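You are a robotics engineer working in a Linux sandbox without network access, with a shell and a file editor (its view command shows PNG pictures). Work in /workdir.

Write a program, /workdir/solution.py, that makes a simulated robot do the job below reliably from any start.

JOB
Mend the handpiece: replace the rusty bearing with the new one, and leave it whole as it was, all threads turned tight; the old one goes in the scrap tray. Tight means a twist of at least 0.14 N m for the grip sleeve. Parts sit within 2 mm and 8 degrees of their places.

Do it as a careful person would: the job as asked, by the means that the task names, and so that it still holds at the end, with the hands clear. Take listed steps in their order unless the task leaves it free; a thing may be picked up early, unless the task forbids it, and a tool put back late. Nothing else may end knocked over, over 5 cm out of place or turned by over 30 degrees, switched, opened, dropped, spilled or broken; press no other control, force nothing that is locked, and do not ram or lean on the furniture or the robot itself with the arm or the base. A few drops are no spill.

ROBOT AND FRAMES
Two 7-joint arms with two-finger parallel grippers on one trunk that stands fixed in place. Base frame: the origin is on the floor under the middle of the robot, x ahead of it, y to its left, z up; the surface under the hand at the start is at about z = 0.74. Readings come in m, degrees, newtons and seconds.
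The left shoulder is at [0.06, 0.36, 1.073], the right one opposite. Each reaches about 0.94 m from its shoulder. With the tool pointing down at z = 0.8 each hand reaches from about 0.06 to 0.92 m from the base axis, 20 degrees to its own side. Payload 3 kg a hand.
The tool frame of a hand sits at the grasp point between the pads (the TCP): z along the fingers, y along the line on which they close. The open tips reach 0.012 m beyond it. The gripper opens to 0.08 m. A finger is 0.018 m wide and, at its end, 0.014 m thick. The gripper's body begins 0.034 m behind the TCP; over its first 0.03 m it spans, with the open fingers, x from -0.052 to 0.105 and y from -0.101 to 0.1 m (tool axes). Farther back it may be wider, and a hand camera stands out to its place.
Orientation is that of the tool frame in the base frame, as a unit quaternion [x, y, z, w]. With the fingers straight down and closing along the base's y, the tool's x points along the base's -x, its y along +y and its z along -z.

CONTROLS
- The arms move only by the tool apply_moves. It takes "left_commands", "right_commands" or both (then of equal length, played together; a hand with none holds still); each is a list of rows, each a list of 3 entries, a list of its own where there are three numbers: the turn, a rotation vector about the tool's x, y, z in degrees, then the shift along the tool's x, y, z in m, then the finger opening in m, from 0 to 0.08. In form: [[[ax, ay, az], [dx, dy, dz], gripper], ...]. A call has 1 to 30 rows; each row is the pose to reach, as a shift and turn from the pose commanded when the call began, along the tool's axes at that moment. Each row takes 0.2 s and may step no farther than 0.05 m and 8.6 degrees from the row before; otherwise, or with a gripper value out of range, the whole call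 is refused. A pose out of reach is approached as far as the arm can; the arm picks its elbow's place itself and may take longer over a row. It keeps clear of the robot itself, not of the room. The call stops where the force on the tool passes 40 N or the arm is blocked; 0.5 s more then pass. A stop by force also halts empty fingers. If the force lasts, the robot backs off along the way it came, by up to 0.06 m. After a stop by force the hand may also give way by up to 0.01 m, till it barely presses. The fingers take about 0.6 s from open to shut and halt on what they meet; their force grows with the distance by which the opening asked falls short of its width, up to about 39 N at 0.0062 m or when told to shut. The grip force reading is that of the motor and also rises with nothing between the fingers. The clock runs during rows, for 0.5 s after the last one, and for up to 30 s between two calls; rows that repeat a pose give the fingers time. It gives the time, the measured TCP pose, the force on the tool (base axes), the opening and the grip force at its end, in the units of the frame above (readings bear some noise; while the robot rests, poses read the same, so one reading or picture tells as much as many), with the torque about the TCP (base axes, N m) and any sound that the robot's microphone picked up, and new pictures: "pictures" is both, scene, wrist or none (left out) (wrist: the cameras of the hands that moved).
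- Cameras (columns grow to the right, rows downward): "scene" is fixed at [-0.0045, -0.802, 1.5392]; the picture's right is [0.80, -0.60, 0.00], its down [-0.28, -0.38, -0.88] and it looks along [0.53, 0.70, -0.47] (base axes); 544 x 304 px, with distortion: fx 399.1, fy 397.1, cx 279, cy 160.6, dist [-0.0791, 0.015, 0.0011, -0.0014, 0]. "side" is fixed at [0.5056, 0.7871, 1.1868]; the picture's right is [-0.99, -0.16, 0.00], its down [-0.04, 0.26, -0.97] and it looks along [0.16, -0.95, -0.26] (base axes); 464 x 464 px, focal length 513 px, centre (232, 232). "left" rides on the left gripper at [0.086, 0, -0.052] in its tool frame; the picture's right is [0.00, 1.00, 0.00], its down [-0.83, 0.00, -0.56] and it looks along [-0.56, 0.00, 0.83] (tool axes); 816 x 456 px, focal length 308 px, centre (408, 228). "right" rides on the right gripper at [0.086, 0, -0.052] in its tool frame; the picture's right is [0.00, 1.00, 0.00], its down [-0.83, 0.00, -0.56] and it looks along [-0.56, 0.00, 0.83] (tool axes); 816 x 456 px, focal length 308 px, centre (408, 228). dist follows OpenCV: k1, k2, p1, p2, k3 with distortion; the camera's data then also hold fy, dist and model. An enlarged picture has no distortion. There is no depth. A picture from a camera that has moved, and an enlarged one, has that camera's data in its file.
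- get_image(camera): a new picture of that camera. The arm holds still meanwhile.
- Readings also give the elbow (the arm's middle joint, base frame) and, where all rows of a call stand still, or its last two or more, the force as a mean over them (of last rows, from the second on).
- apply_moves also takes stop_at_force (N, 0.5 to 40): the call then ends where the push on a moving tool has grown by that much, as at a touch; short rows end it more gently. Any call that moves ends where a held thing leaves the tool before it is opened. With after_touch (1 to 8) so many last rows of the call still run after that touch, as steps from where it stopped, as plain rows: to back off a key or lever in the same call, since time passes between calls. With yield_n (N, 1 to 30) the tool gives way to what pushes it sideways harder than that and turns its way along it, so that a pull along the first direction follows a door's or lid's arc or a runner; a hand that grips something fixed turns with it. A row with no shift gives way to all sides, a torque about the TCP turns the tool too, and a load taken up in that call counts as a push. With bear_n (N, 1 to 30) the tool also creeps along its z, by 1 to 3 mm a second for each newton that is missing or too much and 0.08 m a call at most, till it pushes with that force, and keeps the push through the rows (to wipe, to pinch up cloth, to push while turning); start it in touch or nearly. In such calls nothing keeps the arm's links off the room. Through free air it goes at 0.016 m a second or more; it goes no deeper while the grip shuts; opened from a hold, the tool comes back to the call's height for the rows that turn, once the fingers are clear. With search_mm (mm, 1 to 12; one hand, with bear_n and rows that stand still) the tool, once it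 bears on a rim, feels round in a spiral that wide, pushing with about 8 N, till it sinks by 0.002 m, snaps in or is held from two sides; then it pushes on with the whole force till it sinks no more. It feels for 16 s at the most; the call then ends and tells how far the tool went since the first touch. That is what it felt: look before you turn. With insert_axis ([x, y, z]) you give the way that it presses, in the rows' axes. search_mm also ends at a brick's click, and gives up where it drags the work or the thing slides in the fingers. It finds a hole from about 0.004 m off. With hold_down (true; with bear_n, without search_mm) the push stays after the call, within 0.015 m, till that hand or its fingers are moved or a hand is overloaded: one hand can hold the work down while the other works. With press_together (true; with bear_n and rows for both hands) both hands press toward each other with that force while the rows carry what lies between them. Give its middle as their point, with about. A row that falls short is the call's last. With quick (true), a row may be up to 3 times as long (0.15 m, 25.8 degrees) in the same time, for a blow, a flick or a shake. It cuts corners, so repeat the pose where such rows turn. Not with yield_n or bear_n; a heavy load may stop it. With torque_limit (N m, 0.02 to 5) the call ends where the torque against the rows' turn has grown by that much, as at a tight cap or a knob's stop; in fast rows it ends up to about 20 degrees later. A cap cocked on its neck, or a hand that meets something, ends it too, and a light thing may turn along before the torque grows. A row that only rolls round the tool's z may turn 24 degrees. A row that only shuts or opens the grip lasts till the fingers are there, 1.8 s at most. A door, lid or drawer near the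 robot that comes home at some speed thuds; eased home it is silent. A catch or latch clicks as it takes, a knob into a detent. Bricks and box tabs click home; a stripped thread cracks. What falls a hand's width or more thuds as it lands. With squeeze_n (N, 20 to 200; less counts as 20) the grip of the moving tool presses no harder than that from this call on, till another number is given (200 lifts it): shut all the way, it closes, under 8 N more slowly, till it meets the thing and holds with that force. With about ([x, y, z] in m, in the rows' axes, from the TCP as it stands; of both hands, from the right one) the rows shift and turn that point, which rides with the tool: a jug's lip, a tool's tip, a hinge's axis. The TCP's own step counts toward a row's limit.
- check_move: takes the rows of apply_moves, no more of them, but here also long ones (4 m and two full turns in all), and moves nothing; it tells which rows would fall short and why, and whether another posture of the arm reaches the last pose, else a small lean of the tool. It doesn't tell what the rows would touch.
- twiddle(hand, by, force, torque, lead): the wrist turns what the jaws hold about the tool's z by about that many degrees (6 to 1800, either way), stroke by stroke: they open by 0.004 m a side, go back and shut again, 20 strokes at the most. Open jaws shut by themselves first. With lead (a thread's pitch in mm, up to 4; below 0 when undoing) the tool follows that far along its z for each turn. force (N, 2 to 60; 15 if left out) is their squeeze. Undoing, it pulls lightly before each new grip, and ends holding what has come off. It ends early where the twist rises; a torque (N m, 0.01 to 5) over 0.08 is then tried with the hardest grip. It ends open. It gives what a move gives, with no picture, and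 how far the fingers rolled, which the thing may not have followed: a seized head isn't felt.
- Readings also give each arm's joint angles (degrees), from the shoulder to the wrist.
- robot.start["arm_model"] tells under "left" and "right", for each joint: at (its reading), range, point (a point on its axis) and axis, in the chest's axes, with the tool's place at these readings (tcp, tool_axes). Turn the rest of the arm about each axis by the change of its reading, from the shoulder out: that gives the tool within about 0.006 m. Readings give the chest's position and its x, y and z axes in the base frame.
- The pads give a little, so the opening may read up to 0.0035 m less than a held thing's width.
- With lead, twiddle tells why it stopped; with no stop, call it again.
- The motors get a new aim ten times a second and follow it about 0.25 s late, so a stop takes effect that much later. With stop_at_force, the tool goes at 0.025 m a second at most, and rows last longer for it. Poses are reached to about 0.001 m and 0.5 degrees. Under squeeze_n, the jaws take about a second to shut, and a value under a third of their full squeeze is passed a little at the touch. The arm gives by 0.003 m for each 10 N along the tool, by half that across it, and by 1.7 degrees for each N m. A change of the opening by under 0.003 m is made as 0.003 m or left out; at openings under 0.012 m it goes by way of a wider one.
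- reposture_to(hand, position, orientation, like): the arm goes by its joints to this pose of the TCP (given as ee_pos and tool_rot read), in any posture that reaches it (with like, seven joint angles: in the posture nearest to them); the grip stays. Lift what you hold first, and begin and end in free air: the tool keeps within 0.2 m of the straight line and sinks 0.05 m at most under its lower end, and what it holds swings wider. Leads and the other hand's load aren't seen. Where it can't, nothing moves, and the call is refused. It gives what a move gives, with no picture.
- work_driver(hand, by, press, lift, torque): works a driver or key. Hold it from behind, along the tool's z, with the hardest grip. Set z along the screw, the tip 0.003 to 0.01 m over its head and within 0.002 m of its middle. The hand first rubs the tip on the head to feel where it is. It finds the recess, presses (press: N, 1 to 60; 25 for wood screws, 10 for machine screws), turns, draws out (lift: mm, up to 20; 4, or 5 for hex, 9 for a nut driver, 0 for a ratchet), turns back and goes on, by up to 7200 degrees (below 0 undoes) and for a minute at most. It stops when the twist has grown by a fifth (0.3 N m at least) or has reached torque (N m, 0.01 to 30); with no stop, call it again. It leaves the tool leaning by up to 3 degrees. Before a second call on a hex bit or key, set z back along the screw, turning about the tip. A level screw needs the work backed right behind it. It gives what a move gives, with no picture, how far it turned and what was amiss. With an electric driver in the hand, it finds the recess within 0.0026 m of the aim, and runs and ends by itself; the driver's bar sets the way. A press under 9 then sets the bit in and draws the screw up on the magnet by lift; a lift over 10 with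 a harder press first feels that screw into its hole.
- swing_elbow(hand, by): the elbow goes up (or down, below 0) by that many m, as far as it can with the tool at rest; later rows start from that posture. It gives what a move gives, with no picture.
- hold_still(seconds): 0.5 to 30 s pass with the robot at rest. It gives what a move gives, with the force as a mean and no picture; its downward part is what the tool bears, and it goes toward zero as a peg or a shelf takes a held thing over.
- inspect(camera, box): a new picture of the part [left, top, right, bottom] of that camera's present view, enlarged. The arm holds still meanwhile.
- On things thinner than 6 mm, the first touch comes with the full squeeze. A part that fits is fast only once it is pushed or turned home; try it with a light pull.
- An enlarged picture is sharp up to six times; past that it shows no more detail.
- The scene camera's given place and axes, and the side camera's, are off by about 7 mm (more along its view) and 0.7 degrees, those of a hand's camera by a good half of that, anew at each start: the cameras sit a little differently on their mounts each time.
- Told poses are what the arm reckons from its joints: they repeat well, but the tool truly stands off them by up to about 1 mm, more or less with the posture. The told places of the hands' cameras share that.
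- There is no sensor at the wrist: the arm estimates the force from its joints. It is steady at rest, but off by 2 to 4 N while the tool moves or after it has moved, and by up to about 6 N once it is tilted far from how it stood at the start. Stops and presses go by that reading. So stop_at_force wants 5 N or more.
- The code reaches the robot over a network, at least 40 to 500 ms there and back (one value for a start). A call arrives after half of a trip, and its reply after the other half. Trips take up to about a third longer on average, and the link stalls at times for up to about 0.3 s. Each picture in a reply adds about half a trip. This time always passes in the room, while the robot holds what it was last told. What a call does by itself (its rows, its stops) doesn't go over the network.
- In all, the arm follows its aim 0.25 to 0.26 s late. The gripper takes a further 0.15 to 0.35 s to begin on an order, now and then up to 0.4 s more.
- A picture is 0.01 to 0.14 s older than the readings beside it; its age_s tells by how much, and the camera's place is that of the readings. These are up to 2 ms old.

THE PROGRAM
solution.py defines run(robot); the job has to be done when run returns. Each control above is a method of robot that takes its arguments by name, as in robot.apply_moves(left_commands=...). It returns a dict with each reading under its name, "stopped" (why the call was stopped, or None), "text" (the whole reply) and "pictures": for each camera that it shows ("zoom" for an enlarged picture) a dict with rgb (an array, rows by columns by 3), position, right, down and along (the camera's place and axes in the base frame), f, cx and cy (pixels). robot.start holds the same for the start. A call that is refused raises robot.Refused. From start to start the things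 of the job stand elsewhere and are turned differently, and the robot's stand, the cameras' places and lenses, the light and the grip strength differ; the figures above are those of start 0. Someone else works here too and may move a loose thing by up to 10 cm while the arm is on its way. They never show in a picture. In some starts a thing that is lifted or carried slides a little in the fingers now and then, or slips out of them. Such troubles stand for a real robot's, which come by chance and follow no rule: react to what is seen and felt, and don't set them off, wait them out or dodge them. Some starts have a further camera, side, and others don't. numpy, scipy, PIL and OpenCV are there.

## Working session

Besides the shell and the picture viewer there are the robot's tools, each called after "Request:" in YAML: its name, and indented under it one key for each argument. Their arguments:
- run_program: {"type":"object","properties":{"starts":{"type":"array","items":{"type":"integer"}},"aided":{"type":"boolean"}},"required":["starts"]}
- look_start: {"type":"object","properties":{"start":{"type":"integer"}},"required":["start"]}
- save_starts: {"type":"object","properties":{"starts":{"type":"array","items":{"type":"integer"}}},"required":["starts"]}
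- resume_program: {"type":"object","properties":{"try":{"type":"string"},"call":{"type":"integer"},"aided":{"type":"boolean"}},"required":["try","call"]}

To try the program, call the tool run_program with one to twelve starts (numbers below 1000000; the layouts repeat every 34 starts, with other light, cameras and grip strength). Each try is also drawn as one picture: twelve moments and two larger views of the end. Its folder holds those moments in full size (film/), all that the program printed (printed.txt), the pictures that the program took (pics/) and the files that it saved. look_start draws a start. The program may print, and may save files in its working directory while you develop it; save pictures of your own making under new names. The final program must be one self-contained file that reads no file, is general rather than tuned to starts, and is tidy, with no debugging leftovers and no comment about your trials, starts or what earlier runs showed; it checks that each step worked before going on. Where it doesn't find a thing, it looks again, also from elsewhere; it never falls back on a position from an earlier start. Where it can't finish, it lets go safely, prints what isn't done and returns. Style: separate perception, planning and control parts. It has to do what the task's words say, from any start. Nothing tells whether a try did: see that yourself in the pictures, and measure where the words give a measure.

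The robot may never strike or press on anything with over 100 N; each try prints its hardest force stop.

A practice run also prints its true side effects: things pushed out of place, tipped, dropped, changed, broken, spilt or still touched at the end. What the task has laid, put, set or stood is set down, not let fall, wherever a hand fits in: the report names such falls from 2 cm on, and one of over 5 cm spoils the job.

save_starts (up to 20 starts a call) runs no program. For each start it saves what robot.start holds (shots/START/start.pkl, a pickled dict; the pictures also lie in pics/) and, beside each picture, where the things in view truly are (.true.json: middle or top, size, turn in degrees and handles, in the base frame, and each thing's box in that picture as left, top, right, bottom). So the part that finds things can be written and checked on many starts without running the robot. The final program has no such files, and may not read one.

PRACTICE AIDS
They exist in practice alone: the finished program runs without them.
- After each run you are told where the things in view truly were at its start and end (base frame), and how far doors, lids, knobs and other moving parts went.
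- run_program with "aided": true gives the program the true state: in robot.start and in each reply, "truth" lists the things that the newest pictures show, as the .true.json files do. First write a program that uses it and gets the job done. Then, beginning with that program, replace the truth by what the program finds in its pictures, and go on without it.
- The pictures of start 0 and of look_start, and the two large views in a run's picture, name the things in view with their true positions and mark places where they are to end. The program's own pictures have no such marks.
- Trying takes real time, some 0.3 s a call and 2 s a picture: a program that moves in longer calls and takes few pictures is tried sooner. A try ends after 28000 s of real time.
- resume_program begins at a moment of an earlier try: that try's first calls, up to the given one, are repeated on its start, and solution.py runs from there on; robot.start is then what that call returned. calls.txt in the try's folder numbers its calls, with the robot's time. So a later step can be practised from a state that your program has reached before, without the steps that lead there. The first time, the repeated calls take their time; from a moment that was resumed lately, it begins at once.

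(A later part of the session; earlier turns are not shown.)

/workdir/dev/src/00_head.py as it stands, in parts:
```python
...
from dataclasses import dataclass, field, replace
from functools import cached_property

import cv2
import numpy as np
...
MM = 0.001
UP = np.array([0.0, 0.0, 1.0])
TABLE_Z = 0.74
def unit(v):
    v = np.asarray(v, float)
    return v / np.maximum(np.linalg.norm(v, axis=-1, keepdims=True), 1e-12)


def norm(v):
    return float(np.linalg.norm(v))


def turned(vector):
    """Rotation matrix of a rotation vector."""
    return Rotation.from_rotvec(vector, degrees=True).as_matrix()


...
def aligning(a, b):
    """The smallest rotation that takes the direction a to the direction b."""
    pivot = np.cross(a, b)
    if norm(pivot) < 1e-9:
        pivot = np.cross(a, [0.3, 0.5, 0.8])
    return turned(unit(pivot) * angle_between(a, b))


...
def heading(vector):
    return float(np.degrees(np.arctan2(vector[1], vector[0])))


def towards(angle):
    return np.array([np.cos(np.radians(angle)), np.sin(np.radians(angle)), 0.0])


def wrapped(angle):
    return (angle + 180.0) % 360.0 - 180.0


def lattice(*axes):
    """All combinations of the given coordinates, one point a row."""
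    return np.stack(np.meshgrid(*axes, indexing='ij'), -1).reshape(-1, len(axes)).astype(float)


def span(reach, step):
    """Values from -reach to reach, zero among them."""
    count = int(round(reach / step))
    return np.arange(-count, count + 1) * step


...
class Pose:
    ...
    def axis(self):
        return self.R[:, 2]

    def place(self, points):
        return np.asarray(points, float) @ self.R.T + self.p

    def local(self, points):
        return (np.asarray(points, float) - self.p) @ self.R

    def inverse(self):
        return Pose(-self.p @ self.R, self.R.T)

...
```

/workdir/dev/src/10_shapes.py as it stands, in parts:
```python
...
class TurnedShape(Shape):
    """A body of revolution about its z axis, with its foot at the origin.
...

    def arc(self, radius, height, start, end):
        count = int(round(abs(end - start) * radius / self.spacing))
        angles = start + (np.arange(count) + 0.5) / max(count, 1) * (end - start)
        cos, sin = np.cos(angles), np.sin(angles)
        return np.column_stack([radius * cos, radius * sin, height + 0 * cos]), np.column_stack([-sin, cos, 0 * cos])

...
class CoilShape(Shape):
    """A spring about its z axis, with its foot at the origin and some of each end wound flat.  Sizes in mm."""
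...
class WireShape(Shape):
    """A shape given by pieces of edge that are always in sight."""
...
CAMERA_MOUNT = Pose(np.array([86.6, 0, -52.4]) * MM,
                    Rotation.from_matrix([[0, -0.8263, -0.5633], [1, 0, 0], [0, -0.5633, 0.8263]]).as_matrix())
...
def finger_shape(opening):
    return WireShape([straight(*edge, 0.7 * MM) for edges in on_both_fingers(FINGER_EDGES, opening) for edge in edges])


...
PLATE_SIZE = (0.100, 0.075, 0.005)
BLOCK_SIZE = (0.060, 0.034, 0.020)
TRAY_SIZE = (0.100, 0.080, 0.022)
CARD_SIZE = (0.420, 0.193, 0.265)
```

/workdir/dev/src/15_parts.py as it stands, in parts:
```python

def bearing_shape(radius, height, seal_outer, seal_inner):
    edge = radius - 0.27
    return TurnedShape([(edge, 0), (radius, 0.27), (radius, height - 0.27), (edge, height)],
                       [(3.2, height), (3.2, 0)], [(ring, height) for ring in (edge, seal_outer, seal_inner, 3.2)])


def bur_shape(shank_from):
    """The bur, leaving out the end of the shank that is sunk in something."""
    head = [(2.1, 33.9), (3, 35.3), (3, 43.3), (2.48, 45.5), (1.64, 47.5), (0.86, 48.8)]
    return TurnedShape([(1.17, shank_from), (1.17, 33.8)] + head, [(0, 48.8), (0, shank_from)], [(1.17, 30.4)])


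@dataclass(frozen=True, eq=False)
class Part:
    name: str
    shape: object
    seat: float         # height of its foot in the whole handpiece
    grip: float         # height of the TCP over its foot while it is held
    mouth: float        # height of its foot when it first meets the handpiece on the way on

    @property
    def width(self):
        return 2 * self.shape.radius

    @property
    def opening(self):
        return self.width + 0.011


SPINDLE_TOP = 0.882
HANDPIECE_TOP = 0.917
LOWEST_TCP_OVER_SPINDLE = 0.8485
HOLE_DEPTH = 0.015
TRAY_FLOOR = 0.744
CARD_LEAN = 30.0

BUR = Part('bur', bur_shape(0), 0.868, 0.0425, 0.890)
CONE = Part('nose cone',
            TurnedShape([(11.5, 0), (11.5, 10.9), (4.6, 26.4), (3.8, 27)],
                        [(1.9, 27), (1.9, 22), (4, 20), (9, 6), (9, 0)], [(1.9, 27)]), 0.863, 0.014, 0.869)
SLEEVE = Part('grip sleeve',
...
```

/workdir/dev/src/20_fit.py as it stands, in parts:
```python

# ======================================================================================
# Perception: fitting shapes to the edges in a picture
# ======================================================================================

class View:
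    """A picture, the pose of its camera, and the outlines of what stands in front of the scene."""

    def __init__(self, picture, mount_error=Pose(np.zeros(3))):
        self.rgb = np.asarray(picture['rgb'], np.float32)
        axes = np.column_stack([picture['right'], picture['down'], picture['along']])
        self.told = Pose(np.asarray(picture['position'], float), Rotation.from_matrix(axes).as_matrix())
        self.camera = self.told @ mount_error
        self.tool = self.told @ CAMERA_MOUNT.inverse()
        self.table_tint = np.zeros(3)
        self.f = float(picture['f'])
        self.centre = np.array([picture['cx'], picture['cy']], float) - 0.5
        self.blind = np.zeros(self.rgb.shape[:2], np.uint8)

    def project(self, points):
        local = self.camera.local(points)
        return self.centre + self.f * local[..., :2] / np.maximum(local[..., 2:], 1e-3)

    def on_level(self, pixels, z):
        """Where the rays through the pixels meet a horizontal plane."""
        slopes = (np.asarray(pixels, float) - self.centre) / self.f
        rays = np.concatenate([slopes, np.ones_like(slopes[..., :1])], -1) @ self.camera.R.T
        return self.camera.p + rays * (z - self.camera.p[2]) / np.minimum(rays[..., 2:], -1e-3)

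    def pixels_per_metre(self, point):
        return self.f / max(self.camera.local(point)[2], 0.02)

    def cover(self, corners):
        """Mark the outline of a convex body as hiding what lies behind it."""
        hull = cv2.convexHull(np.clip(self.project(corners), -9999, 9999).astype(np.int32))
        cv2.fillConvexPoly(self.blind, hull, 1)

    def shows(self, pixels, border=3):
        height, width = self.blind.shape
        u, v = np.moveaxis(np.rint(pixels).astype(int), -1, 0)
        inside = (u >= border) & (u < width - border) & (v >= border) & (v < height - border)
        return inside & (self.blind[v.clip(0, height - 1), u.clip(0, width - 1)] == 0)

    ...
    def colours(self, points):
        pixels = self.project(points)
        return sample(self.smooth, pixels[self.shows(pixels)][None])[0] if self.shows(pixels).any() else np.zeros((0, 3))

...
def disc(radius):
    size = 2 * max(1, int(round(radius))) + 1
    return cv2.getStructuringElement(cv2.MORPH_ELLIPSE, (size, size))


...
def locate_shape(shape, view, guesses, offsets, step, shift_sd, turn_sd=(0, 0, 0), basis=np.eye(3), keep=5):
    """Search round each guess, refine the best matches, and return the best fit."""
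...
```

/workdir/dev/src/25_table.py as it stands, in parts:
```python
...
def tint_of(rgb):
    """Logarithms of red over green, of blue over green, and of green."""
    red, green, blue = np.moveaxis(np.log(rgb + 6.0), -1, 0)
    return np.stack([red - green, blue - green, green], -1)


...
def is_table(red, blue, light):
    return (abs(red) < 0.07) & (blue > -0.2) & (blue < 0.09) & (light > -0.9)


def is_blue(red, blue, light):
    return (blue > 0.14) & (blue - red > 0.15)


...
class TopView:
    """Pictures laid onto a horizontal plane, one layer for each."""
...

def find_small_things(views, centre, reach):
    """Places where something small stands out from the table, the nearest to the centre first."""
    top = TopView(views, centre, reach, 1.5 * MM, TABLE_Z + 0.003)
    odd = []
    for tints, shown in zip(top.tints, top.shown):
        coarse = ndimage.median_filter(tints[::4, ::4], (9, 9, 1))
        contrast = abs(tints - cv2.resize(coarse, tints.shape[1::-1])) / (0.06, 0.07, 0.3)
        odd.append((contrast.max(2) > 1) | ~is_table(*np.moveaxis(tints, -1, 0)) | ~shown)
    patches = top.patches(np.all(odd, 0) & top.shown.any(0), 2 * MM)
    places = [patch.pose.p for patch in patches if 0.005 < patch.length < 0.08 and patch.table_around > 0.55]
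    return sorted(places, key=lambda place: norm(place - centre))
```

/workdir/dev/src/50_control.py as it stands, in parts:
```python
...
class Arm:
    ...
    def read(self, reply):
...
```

```bash
cd /workdir/dev; cp -r src src_v1; python3 - <<'E'
def edit(p, *pairs):
    s=open(p).read()
    for a,b in pairs:
        assert s.count(a)==1,(p,a,s.count(a))
        s=s.replace(a,b)
    open(p,'w').write(s)

edit('src/00_head.py',
("from functools import cached_property\n","from functools import cached_property\nfrom itertools import islice\n"),
("""    def place(self, points):""","""    @property
    def is_upright(self):
        return self.axis[2] > 0.7

    def place(self, points):"""))

edit('src/10_shapes.py',
("""    def arc(self, radius, height, start, end):""","""    def lowest(self, pose):
        \"\"\"The height of its lowest point in a pose.\"\"\"
        radii, heights = self.outside.T
        return pose.p[2] + (heights * pose.axis[2] - radii * norm(pose.axis[:2])).min()

    def lying(self, place, angle):
        \"\"\"Its pose when it lies on its side over a point of a surface, with its top toward a heading.\"\"\"
        return Pose(place + self.radius * UP - towards(angle) * self.length / 2, aligning(UP, towards(angle)))

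    def arc(self, radius, height, start, end):"""))

open('src/15_parts.py','w').write('''

def bearing_shape(radius, height, seal_outer, seal_inner):
    edge = radius - 0.27
    return TurnedShape([(edge, 0), (radius, 0.27), (radius, height - 0.27), (edge, height)],
                       [(3.2, height), (3.2, 0)], [(ring, height) for ring in (edge, seal_outer, seal_inner, 3.2)])


def bur_shape(shank_from):
    """The bur, leaving out the end of the shank that is sunk in something."""
    head = [(2.1, 33.9), (3, 35.3), (3, 43.3), (2.48, 45.5), (1.64, 47.5), (0.86, 48.8)]
    return TurnedShape([(1.17, shank_from), (1.17, 33.8)] + head, [(0, 48.8), (0, shank_from)], [(1.17, 30.4)])


@dataclass(frozen=True, eq=False)
class Part:
    name: str
    shape: TurnedShape
    seat: float                 # height of its foot in the whole handpiece
    mouth: float                # height of its foot when it first meets the handpiece on the way on
    grip: float                 # height of the TCP over its foot when it is taken standing
    waist: float                # distance from its foot to where it is taken lying
    reversible: bool = False    # both of its ends are alike
    sure: float = 0.42          # the support from which a fit of its shape is believed

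    @property
    def width(self):
        return 2 * self.shape.radius

    @property
    def opening(self):
        return self.width + 0.011


SPINDLE_TOP = 0.882
CONE_TOP = 0.890
HANDPIECE_TOP = 0.917
LOWEST_TCP_OVER_SPINDLE = 0.8485
HOLE_DEPTH = 0.015
TRAY_FLOOR = 0.744
CARD_LEAN = 30.0

BUR = Part('bur', bur_shape(0), seat=0.868, mouth=CONE_TOP, grip=0.0425, waist=0.0393)
CONE = Part('nose cone',
            TurnedShape([(11.5, 0), (11.5, 10.9), (4.6, 26.4), (3.8, 27)], [(1.9, 27), (1.9, 22), (4, 20), (9, 6), (9, 0)],
                        [(1.9, 27), (9, 0), (11.5, 0)]),
            seat=0.863, mouth=0.869, grip=0.014, waist=0.0065, sure=0.6)
SLEEVE = Part('grip sleeve',
              TurnedShape([(13.5, 0), (13.5, 23.2), (11.46, 48), (8.96, 48), (8.96, 54)],
                          [(7.85, 54), (7.85, 40), (11, 10), (11, 0)],
                          [(11.46, 48), (8.96, 48), (8.96, 54), (7.85, 54), (11, 0), (13.5, 0)]),
              seat=0.815, mouth=0.833, grip=0.0355, waist=0.02)
FRONT_BEARING = Part('front bearing', bearing_shape(7.5, 6.05, 6.13, 4.77),
                     seat=0.855, mouth=SPINDLE_TOP, grip=0.013, waist=0.003, reversible=True)
SPRING = Part('spring',
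              TurnedShape([(5.2, 0.2), (5.75, 0.45), (5.95, 1), (5.95, 9), (5.75, 9.55), (5.2, 9.8)],
                          [(0, 9.8), (0, 0.2)], [], black=True),
              seat=0.845, mouth=SPINDLE_TOP, grip=0.0135, waist=0.005, reversible=True)
SPACER = Part('spacer',
              TurnedShape([(5.7, 0), (6, 0.3), (6, 11.7), (5.7, 12)], [(3.27, 12), (3.27, 0)],
                          [(3.27, 12), (5.7, 12), (6, 11.7)]),
              seat=0.833, mouth=SPINDLE_TOP, grip=0.0165, waist=0.006, reversible=True)
RUSTY_BEARING = Part('rusty bearing', bearing_shape(8.5, 7, 7.1, 4.72),
                     seat=0.826, mouth=SPINDLE_TOP, grip=0.0135, waist=0.0035, reversible=True)
NEW_BEARING = replace(RUSTY_BEARING, name='new bearing')
BEARINGS = (FRONT_BEARING, RUSTY_BEARING, NEW_BEARING)

HELD_SPRING = CoilShape(5.95, 10, 1.47, 4, 0.6)      # light only shows between its coils when it is held up
SUNK_BUR = bur_shape(23)
SEAL_POINTS = np.array([0.0059 * towards(angle) + 0.007 * UP for angle in range(0, 360, 20)])
HOLE_PLACES = lattice([-0.018, 0, 0.018], [0], [BLOCK_SIZE[2]])
HOLES = WireShape([(place + points, tangents) for place in HOLE_PLACES
                   for points, tangents in [SUNK_BUR.arc(1.75 * MM, 0, 0, 2 * np.pi)]])
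''')
edit('src/10_shapes.py',("BLOCK_SIZE = (0.060","CLAMP_SIZE = (0.056, 0.056, 0.046)\nBLOCK_SIZE = (0.060"))

edit('src/20_fit.py',
("""    def shows(self, pixels, border=3):""","""    def ignoring(self, bodies):
        view = copy(self)
        view.blind = self.blind.copy()
        for corners in bodies:
            view.cover(corners)
        return view

    def shows(self, pixels, border=3):"""))

s=open('src/25_table.py').read()
s=s[:s.index("def find_small_things")]+'''def find_strays(views, known_bodies, centre, reach):
    """Patches where something other than the known things stands out from the table, the nearest first."""
    top = TopView([view.ignoring(known_bodies) for view in views], centre, reach, 1.5 * MM, TABLE_Z + 0.003)
    odd = []
    for tints, shown in zip(top.tints, top.shown):
        coarse = ndimage.median_filter(tints[::4, ::4], (9, 9, 1))
        contrast = abs(tints - cv2.resize(coarse, tints.shape[1::-1])) / (0.06, 0.07, 0.3)
        odd.append((contrast.max(2) > 1) | ~is_table(*np.moveaxis(tints, -1, 0)) | ~shown)
    in_the_open = cv2.erode(top.shown.any(0).astype(np.uint8), top.disc(0.005)) > 0
    patches = [patch for patch in top.patches(np.all(odd, 0) & in_the_open, 2 * MM)
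               if 0.005 < patch.length < 0.15 and patch.table_around > 0.55]
    return sorted(patches, key=lambda patch: norm(patch.pose.p - centre))
'''
open('src/25_table.py','w').write(s)

open('src/28_locate.py','w').write('''

# ======================================================================================
# Perception: finding the parts
# ======================================================================================

def measure_mount(picture, opening):
    """How a hand's camera sits off its told place, judged by the fingers, and how well they were seen."""
    view = View(picture)
    offsets = lattice(span(0.008, 0.0007), span(0.008, 0.0007), span(0.012, 0.001)) @ view.told.R.T
    fit = locate_shape(finger_shape(opening), view, [view.tool], offsets, 0.0007, [0.003] * 3, [0.2] * 3)
    return CAMERA_MOUNT.inverse() @ fit.pose.inverse() @ view.told, fit.support


def locate_resting(part, view, guess, reach):
    """A part that rests as a guessed pose has it, within some reach of that place."""
    shape, turn_sd = part.shape, [0, 0, 0]
    if not guess.is_upright:
        turn_sd = [3, 3, 5]
    elif part is BUR:
        shape, turn_sd = SUNK_BUR, [3, 3, 0]
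    step = max(0.4 * MM, reach / 30)
    offsets = lattice(span(reach, step), span(reach, step), [0])
    return locate_shape(shape, view, [guess], offsets, step, [0.003, 0.003, 0.0002], turn_sd)


def likely_poses(part, view, place, reach):
    """The best fit of a part lying on its side near a point of a surface and, if it can stand, of it standing."""
    angles = np.linspace(0, 360, max(18, int(part.shape.length / 0.0008)), endpoint=False)
    step = reach / 20
    offsets = lattice(span(reach, step), span(reach, step), [0])
    lying = locate_shape(part.shape, view, [part.shape.lying(place, angle) for angle in angles], offsets, step,
                         [0.003, 0.003, 0.0003], [3, 3, 6], keep=10)
    return [lying] if part is BUR else [lying, locate_resting(part, view, Pose(place), reach)]


def has_right_seal(part, view, pose):
    """The new bearing differs from the rusty one only in its blue seal."""
    if part.shape is not NEW_BEARING.shape:
        return True
    tints = tint_of(view.colours(pose.place(SEAL_POINTS))) - view.table_tint
    return (is_blue(*tints.T).sum() > len(tints) / 3) == (part is NEW_BEARING)


def locate_on_axis(part, view, axis, lowest, highest):
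    """A part that sits on the spindle with its foot between two heights."""
    offsets = lattice(span(0.0004, 0.0004), span(0.0004, 0.0004), np.arange(0, highest - lowest, 0.0004))
    return locate_shape(SUNK_BUR if part is BUR else part.shape, view, [Pose(at_height(axis, lowest))], offsets, 0.0004,
                        [0.0001, 0.0001, 0.003], [2, 2, 0])


@dataclass(frozen=True)
class Hold:
    """How a part sits in the fingers: its foot in the tool frame, and the hand's tilt that sets it upright."""
    part: Part
    foot: np.ndarray
    tilt: float

    @staticmethod
    def of(part, tool, pose):
        held = tool.inverse() @ pose
        tilt = float(np.degrees(np.arctan2(held.axis[0], -held.axis[2])))
        if part.reversible and abs(tilt) > 90:
            return Hold(part, held.place(part.shape.length * UP), wrapped(tilt + 180))
        return Hold(part, held.p, tilt)

    @property
    def pose(self):
        return Pose(self.foot, turned([0, -self.tilt, 0]) @ np.diag([1.0, -1, -1]))

    @property
    def is_sound(self):
        """Whether the part can be fitted to the handpiece with this hold."""
        if self.part is BUR:
            return -65 < self.tilt < 50
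        return abs(self.tilt) < 17 and -self.foot @ self.pose.axis < self.part.grip + 0.003


def locate_in_fingers(view, expected, freely=False):
    """Fit a held part, which may have shifted a little or, `freely`, a lot.  Returns the hold and its support."""
    part, tool = expected.part, view.tool
    shape, pose = HELD_SPRING if part is SPRING else part.shape, tool @ expected.pose
    frame = np.column_stack([np.cross(tool.R[:, 1], pose.axis), tool.R[:, 1], pose.axis])
    fine = span(0.0004, 0.0004)
    if freely:
        pad = tool.place([0, 0, 0.006])
        guesses = [pose.swung(turned(tool.R[:, 1] * turn), pad) for turn in span(48, 4 if part in (BUR, SLEEVE) else 8)]
        offsets = lattice(span(0.004, 0.0005), [0], np.arange(-0.006 - 0.45 * shape.length, 0.005, 0.0005)) @ frame.T
        fit = locate_shape(shape, view, guesses, offsets, 0.0005, [0.001, 0.0003, 0.001], [0.5, 3, 0], frame, 12)
    else:
        offsets = lattice([0], fine, span(0.0016, 0.0004)) @ frame.T
        fit = locate_shape(shape, view, [pose], offsets, 0.0004, [0.0002, 0.0003, 0.001], [0.5, 1.5, 0], frame)
    return Hold.of(part, tool, fit.pose), fit.support


def locate_holes(view, block):
    """Pose of the block, made exact by the rims of its holes."""
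    guesses = [block.swung(turned(UP * turn), block.p) for turn in (-6, -3, 0, 3, 6)]
    offsets = lattice(span(0.007, 0.0005), span(0.007, 0.0005), [0])
    return locate_shape(HOLES, view, guesses, offsets, 0.0005, [0.002, 0.002, 0], [0, 0, 3])
''')

open('src/40_plan.py','w').write('''

# ======================================================================================
# Planning
# ======================================================================================

LOOKING_Z = 0.965
AMPLE_CLEARANCE = 0.015
LEAST_CLEARANCE = 0.002
TILTS = (0, 8, -8, 15, -15, 22, -22, 28, 34)
TILT_RANGE = (-25, 45)      # beyond this the camera or the back of the hand meets the table
RIGHTING_LEAN = 24          # a part let go with no more lean than this comes to stand


@dataclass(frozen=True)
class Stance:
    """A pose of the tool: the heading of its camera side, and the tilt of the fingers toward that side."""
    p: np.ndarray
    azimuth: float
    tilt: float = 0.0

    @cached_property
    def pose(self):
        return Pose(self.p, turned(UP * self.azimuth) @ np.diag([1.0, -1, -1]) @ turned([0, self.tilt, 0]))

    def at_height(self, z):
        return replace(self, p=at_height(self.p, z))

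    def raised(self, height):
        return self.at_height(self.p[2] + height)

    def bringing(self, tool_point, place):
        """The same orientation, with a point that rides on the tool brought to a place."""
        return replace(self, p=place - self.pose.R @ tool_point)

    def swung(self, angle, axis):
        return Stance(axis + turned(UP * angle) @ (self.p - axis), self.azimuth + angle, self.tilt)

    def toward(self, other, share):
        return Stance(self.p + share * (other.p - self.p), self.azimuth + share * (other.azimuth - self.azimuth),
                      self.tilt + share * (other.tilt - self.tilt))

    def turn_to(self, other):
        return float(np.hypot(other.azimuth - self.azimuth, other.tilt - self.tilt))


def steps_between(start, end, shift, turn=7.5):
    """Evenly paced stances that lead from one stance to another, with no step longer than a shift or a turn."""
    count = int(np.ceil(max(norm(end.p - start.p) / shift, start.turn_to(end) / turn, 1)))
    return [start.toward(end, step / count) for step in range(1, count + 1)]


def hand_boxes(opening):
    """Lower and upper corners, in the tool frame, of the fingertips, fingers, palm, its back, and the camera."""
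    tips, fingers = opening / 2 + 0.0145, opening / 2 + 0.028
    return np.array([[(-0.009, -tips, -0.006), (0.009, tips, 0.012)],
                     [(-0.010, -fingers, -0.034), (0.010, fingers, -0.006)],
                     [(-0.022, -0.104, -0.125), (0.033, 0.104, -0.034)],
                     [(-0.054, -0.025, -0.085), (-0.022, 0.025, -0.044)],
                     [(0.033, -0.028, -0.105), (0.114, 0.028, -0.048)]])


def body_bottom(stance):
    """The height of the lowest point of the hand, leaving out the fingers."""
    return min(stance.pose.place(lattice(*box.T))[:, 2].min() for box in hand_boxes(0)[2:])


def tip_edge(tilt):
    """The lowest edge of the fingertips, in the tool frame."""
    return np.array([-0.009 * np.clip(tilt / 5, -1, 1), 0, 0.012])


def above_surface(stance, z):
    """The stance, raised as far as its fingertips need to stay over a height."""
    return stance.raised(max(0.0, z - stance.pose.place(tip_edge(stance.tilt))[2]))


def passing_height(stance, hold):
    """A height of the TCP at which the hand, and a part that may have slid in it, pass over the handpiece."""
    hanging = max(stance.p[2] - body_bottom(stance), 0.012 + (hold.part.shape.length if hold else 0))
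    return (CONE_TOP if hold else HANDPIECE_TOP + 0.01) + 0.008 + hanging


def route(start, goal, hold):
    """Waypoints up from one stance and across to above another.  Long turns are made with the hand upright."""
    height = max(passing_height(start, hold), passing_height(goal, hold), goal.p[2])
    first, last = start.at_height(max(height, start.p[2])), goal.at_height(height)
    if abs(last.azimuth - first.azimuth) < 30 or max(abs(first.tilt), abs(last.tilt)) < 20:
        return [first, last]
    return [first, Stance(first.toward(last, abs(first.tilt) / 150).p, first.azimuth),
            Stance(last.toward(first, abs(last.tilt) / 150).p, last.azimuth), last]


class Limb:
    """What an arm can reach, and where its links then are."""
    UPPER_ARM, FOREARM, STRETCH = 0.327, 0.393, 0.708

    def __init__(self, side, start):
        model = start['arm_model'][side]
        self.shoulder = np.array(start['chest position']) + np.array(model['point'][1]) @ np.array(start['chest axes'])
        self.sign = 1 if side == 'left' else -1
        self.roll_range = model['range'][6]
        self.missed = []        # stances that the arm has failed to get to

    def azimuth_at(self, point, roll):
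        """The hand's azimuth over a point, for an angle of the arm's last joint."""
        return heading(point - self.shoulder) + 180 + self.sign * roll

    def azimuth_range(self, point, spare=0.0):
        low, high = self.roll_range
        return sorted(self.azimuth_at(point, roll) for roll in (low + 14 + spare, high - 14 - spare))

    def azimuths(self, point, liked, spare=0.0):
        """Azimuths that the hand can take over a point, the nearest to a liked one first."""
        low, high = self.azimuth_range(point, spare)
        return sorted(np.arange(low, high + 1, 10), key=lambda azimuth: abs(azimuth - liked))

    def nearest_over(self, place, farthest, z):
        outward = at_height(place - self.shoulder, 0)
        return at_height(self.shoulder + unit(outward) * np.clip(norm(outward), 0.35, farthest), z)

    def wrist(self, pose):
        flange = pose.p - 0.207 * pose.axis
        outward = flange - self.shoulder
        return flange - 0.088 * unit(outward - pose.axis * (outward @ pose.axis))

    def reaches(self, stance):
        if any(norm((stance.p - other.p)[:2]) < 0.015 and stance.turn_to(other) < 15 for other in self.missed):
            return False
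        return norm(self.wrist(stance.pose) - self.shoulder) < self.STRETCH

    def links(self, pose):
        """Middles of spheres that cover the wrist and the forearm, with the elbow up."""
        wrist = self.wrist(pose)
        inward, distance = unit(self.shoulder - wrist), norm(self.shoulder - wrist)
        along = (self.FOREARM ** 2 - self.UPPER_ARM ** 2 + distance ** 2) / (2 * distance)
        rise = np.sqrt(max(self.FOREARM ** 2 - along ** 2, 0))
        forearm = along * inward + rise * unit(UP - inward * inward[2])
        return np.vstack([pose.p - np.outer([0.16, 0.22], pose.axis), wrist + np.outer(np.linspace(0, 1, 7), forearm)])

    def clearance(self, stance, opening, obstacles):
        """The least distance from the hand and forearm to a cloud of points; below zero if the stance is not to be had."""
        if not self.reaches(stance) or body_bottom(stance) < TABLE_Z + 0.004:
            return -1.0
        boxes = hand_boxes(opening)
        beyond = abs(stance.pose.local(obstacles)[:, None] - boxes.mean(1)) - (boxes[:, 1] - boxes[:, 0]) / 2
        to_hand = (np.linalg.norm(np.maximum(beyond, 0), axis=2) + np.minimum(beyond.max(2), 0)).min()
        return min(to_hand, np.linalg.norm(obstacles[:, None] - self.links(stance.pose), axis=2).min() - 0.078)


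def box_points(pose, size, hollow=False):
    length, width, height = size
    points = lattice(np.linspace(-length / 2, length / 2, 13), np.linspace(-width / 2, width / 2, 11),
                     np.linspace(height, 0, int(height / 0.02) + 2))
    on_rim = (abs(points[:, :2]) > np.array([length, width]) / 2 - MM).any(1)
    return pose.place(points[on_rim] if hollow else points)


def column_points(pose, radius, length):
    ring = np.array([radius * towards(angle) for angle in range(0, 360, 45)])
    return pose.place((ring[:, None] + np.outer(np.linspace(0, length, int(length / 0.012) + 2), UP)).reshape(-1, 3))


def stray_points(patch):
    return box_points(patch.pose, (patch.length, patch.width, np.clip(patch.length, 0.02, 0.055)), hollow=True)


@dataclass
class Bench:
    """What is known of the things on the table."""
    plate: Pose
    card: Pose
    tray: Pose
    block: Pose
    floor_plan: TopView
    loose: dict = field(default_factory=dict)       # the pose of each part that rests off the handpiece

    def bodies(self, without=None, handpiece=True):
        """A cloud of points for each known thing."""
        clouds = [box_points(self.plate, PLATE_SIZE), box_points(self.plate, CLAMP_SIZE, hollow=True),
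                  box_points(self.tray, TRAY_SIZE, hollow=True), box_points(self.block, BLOCK_SIZE)]
        if handpiece:
            clouds.append(column_points(self.plate, SLEEVE.shape.radius, HANDPIECE_TOP - TABLE_Z))
        if self.card is not None:
            sheet = lattice([0], span(CARD_SIZE[0] / 2 + 0.006, 0.018), np.linspace(0, CARD_SIZE[2], 20))
            clouds.append(self.card.place(sheet + np.outer(sheet[:, 2], [np.tan(np.radians(CARD_LEAN)), 0, 0])))
        return clouds + [column_points(pose, part.shape.radius, part.shape.length)
                         for part, pose in self.loose.items() if part is not without]

    def obstacles(self, without=None, handpiece=True, strays=(), floor=TABLE_Z):
        """All points that stand higher than the surface on which the hand is to work."""
        points = np.vstack(self.bodies(without, handpiece) + [stray_points(patch) for patch in strays])
        return points[points[:, 2] > floor + 0.0015]

    def surfaces(self):
        """Pose, size and height of what a part may come to rest on, besides the table."""
        return [(self.plate, PLATE_SIZE, TABLE_Z + PLATE_SIZE[2]), (self.tray, TRAY_SIZE, TRAY_FLOOR),
                (self.block, BLOCK_SIZE, TABLE_Z + BLOCK_SIZE[2])]

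    def surface_under(self, place):
        for pose, size, z in self.surfaces():
            if (abs(pose.local(place))[:2] < np.array(size[:2]) / 2).all():
                return at_height(place, z)
        return at_height(place, TABLE_Z)

    def nooks(self, near):
        """Places on the fixture's plate, in the tray and on the block, the nearest first."""
        places = [at_height(place, z) for pose, (length, width, _), z in self.surfaces()
                  for place in pose.place(lattice(np.linspace(-0.4, 0.4, 4) * length, span(0.4, 0.4) * width, [0]))]
        return sorted((place for place in places if norm((place - self.plate.p)[:2]) > 0.025),
                      key=lambda place: norm(place - near))

    def free_spots(self, part):
        """Bare places for a part that leave room to work at the other things, the nearest to the fixture first."""
        plan = self.floor_plan
        bare = cv2.erode(plan.table.astype(np.uint8), plan.disc(0.035))[::5, ::5] > 0
        spots = plan.points[::5, ::5][bare]
        room = 0.045 + 1.5 * part.shape.length
        keep_off = [(self.plate.p, 0.09), (self.tray.p, room + 0.05), (self.block.p, room + 0.02)]
        keep_off += [(pose.place(other.shape.middle), 0.05 if pose.is_upright and other is not NEW_BEARING else room)
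                     for other, pose in self.loose.items() if other is not part]
        for place, distance in keep_off:
            spots = spots[np.linalg.norm((spots - place)[:, :2], axis=1) > distance]
        return spots[np.linalg.norm(spots - self.plate.p, axis=1).argsort()]


def rank_stances(limb, candidates, opening, obstacles, least=LEAST_CLEARANCE, sweep=lambda stance: [stance]):
    """The candidates with ample room in their order, then the tighter ones by their room.

    `sweep` gives the stances that the hand will pass through when it works from a candidate.
    """
    tight = []
    for stance in candidates:
        room = min(limb.clearance(passed, opening, obstacles) for passed in sweep(stance))
        if room >= AMPLE_CLEARANCE:
            yield stance
        elif room >= least:
            tight.append((round(-room / (2 * MM)), len(tight), stance))
    yield from (stance for *_, stance in sorted(tight))


def stances_over(limb, place, tilts, liked_roll=0.0, spare_roll=0.0):
    """Stances with the TCP at a place: by the order of the tilts, then by nearness to a roll of the wrist."""
    azimuths = limb.azimuths(place, limb.azimuth_at(place, liked_roll), spare_roll)
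    return [Stance(place, azimuth, tilt) for tilt in tilts for azimuth in azimuths]


def grasping(part, pose, azimuth, tilt):
    """The stance of a given orientation in which the fingers take a resting part."""
    surface = part.shape.lowest(pose)
    if pose.is_upright:
        return above_surface(Stance(pose.place(part.grip * UP), azimuth, tilt), surface + 0.001)
    waist = pose.place(part.waist * UP)
    return Stance(waist, azimuth, tilt).bringing(tip_edge(tilt), at_height(waist, max(waist[2] - 0.007, surface + 0.0003)))


def lean_left(hold):
    """How far a held part still leans when the hand, down at the table, has stood it up as far as it can."""
    return abs(hold.tilt - np.clip(hold.tilt, *TILT_RANGE))


def grasps(limb, part, pose, liked_roll=0.0, only_good=False):
    """Stances for taking a resting part, the best first.  From a good one it can be fitted or stood up at once."""
    if pose.is_upright:
        return [grasping(part, pose, stance.azimuth, stance.tilt)
                for stance in stances_over(limb, pose.p, [0] if only_good else TILTS, liked_roll)]
    low, high = limb.azimuth_range(pose.p)
    stances = [grasping(part, pose, azimuth, tilt) for tilt in (45, 41, -25, -21, 30, 15, 0, -12)
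               for azimuth in heading(pose.axis) + span(720, 180) if low < azimuth < high]
    holds = [Hold.of(part, stance.pose, pose) for stance in stances]
    good = [hold.is_sound if part is BUR else lean_left(hold) <= RIGHTING_LEAN + 1 for hold in holds]
    order = sorted(range(len(stances)), key=lambda index: (not good[index], lean_left(holds[index])))
    return [stances[index] for index in order if good[index] or not only_good]


def placing(hold, spot, azimuth, tilt):
    """The stance in which the held part touches a surface at a spot, and the pose in which it will rest there."""
    shape, stance = hold.part.shape, Stance(spot, azimuth, tilt)
    stands = abs(tilt - hold.tilt) < 35 and hold.part is not BUR
    stance = stance.bringing(hold.foot if stands else hold.pose.place(shape.middle), spot)
    held = stance.pose @ hold.pose
    stance = above_surface(stance.raised(spot[2] - shape.lowest(held)), spot[2])
    return stance, Pose(spot) if stands else shape.lying(spot, heading(held.axis))


def placing_tilt(hold):
    """The hand's tilt for setting a part down: upright if it will come to stand, else as flat as can be."""
    if hold.part is BUR or lean_left(hold) > RIGHTING_LEAN + 4:
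        return float(np.clip(hold.tilt + (90 if hold.tilt < 10 else -90), *TILT_RANGE))
    spot = at_height(UP, TABLE_Z)
    return next(tilt for tilt in np.linspace(min(hold.tilt, TILT_RANGE[1]), 0, 40)
                if body_bottom(placing(hold, spot, 0, tilt)[0]) > TABLE_Z + 0.006)
''')
E
```

```text
(no output)
```

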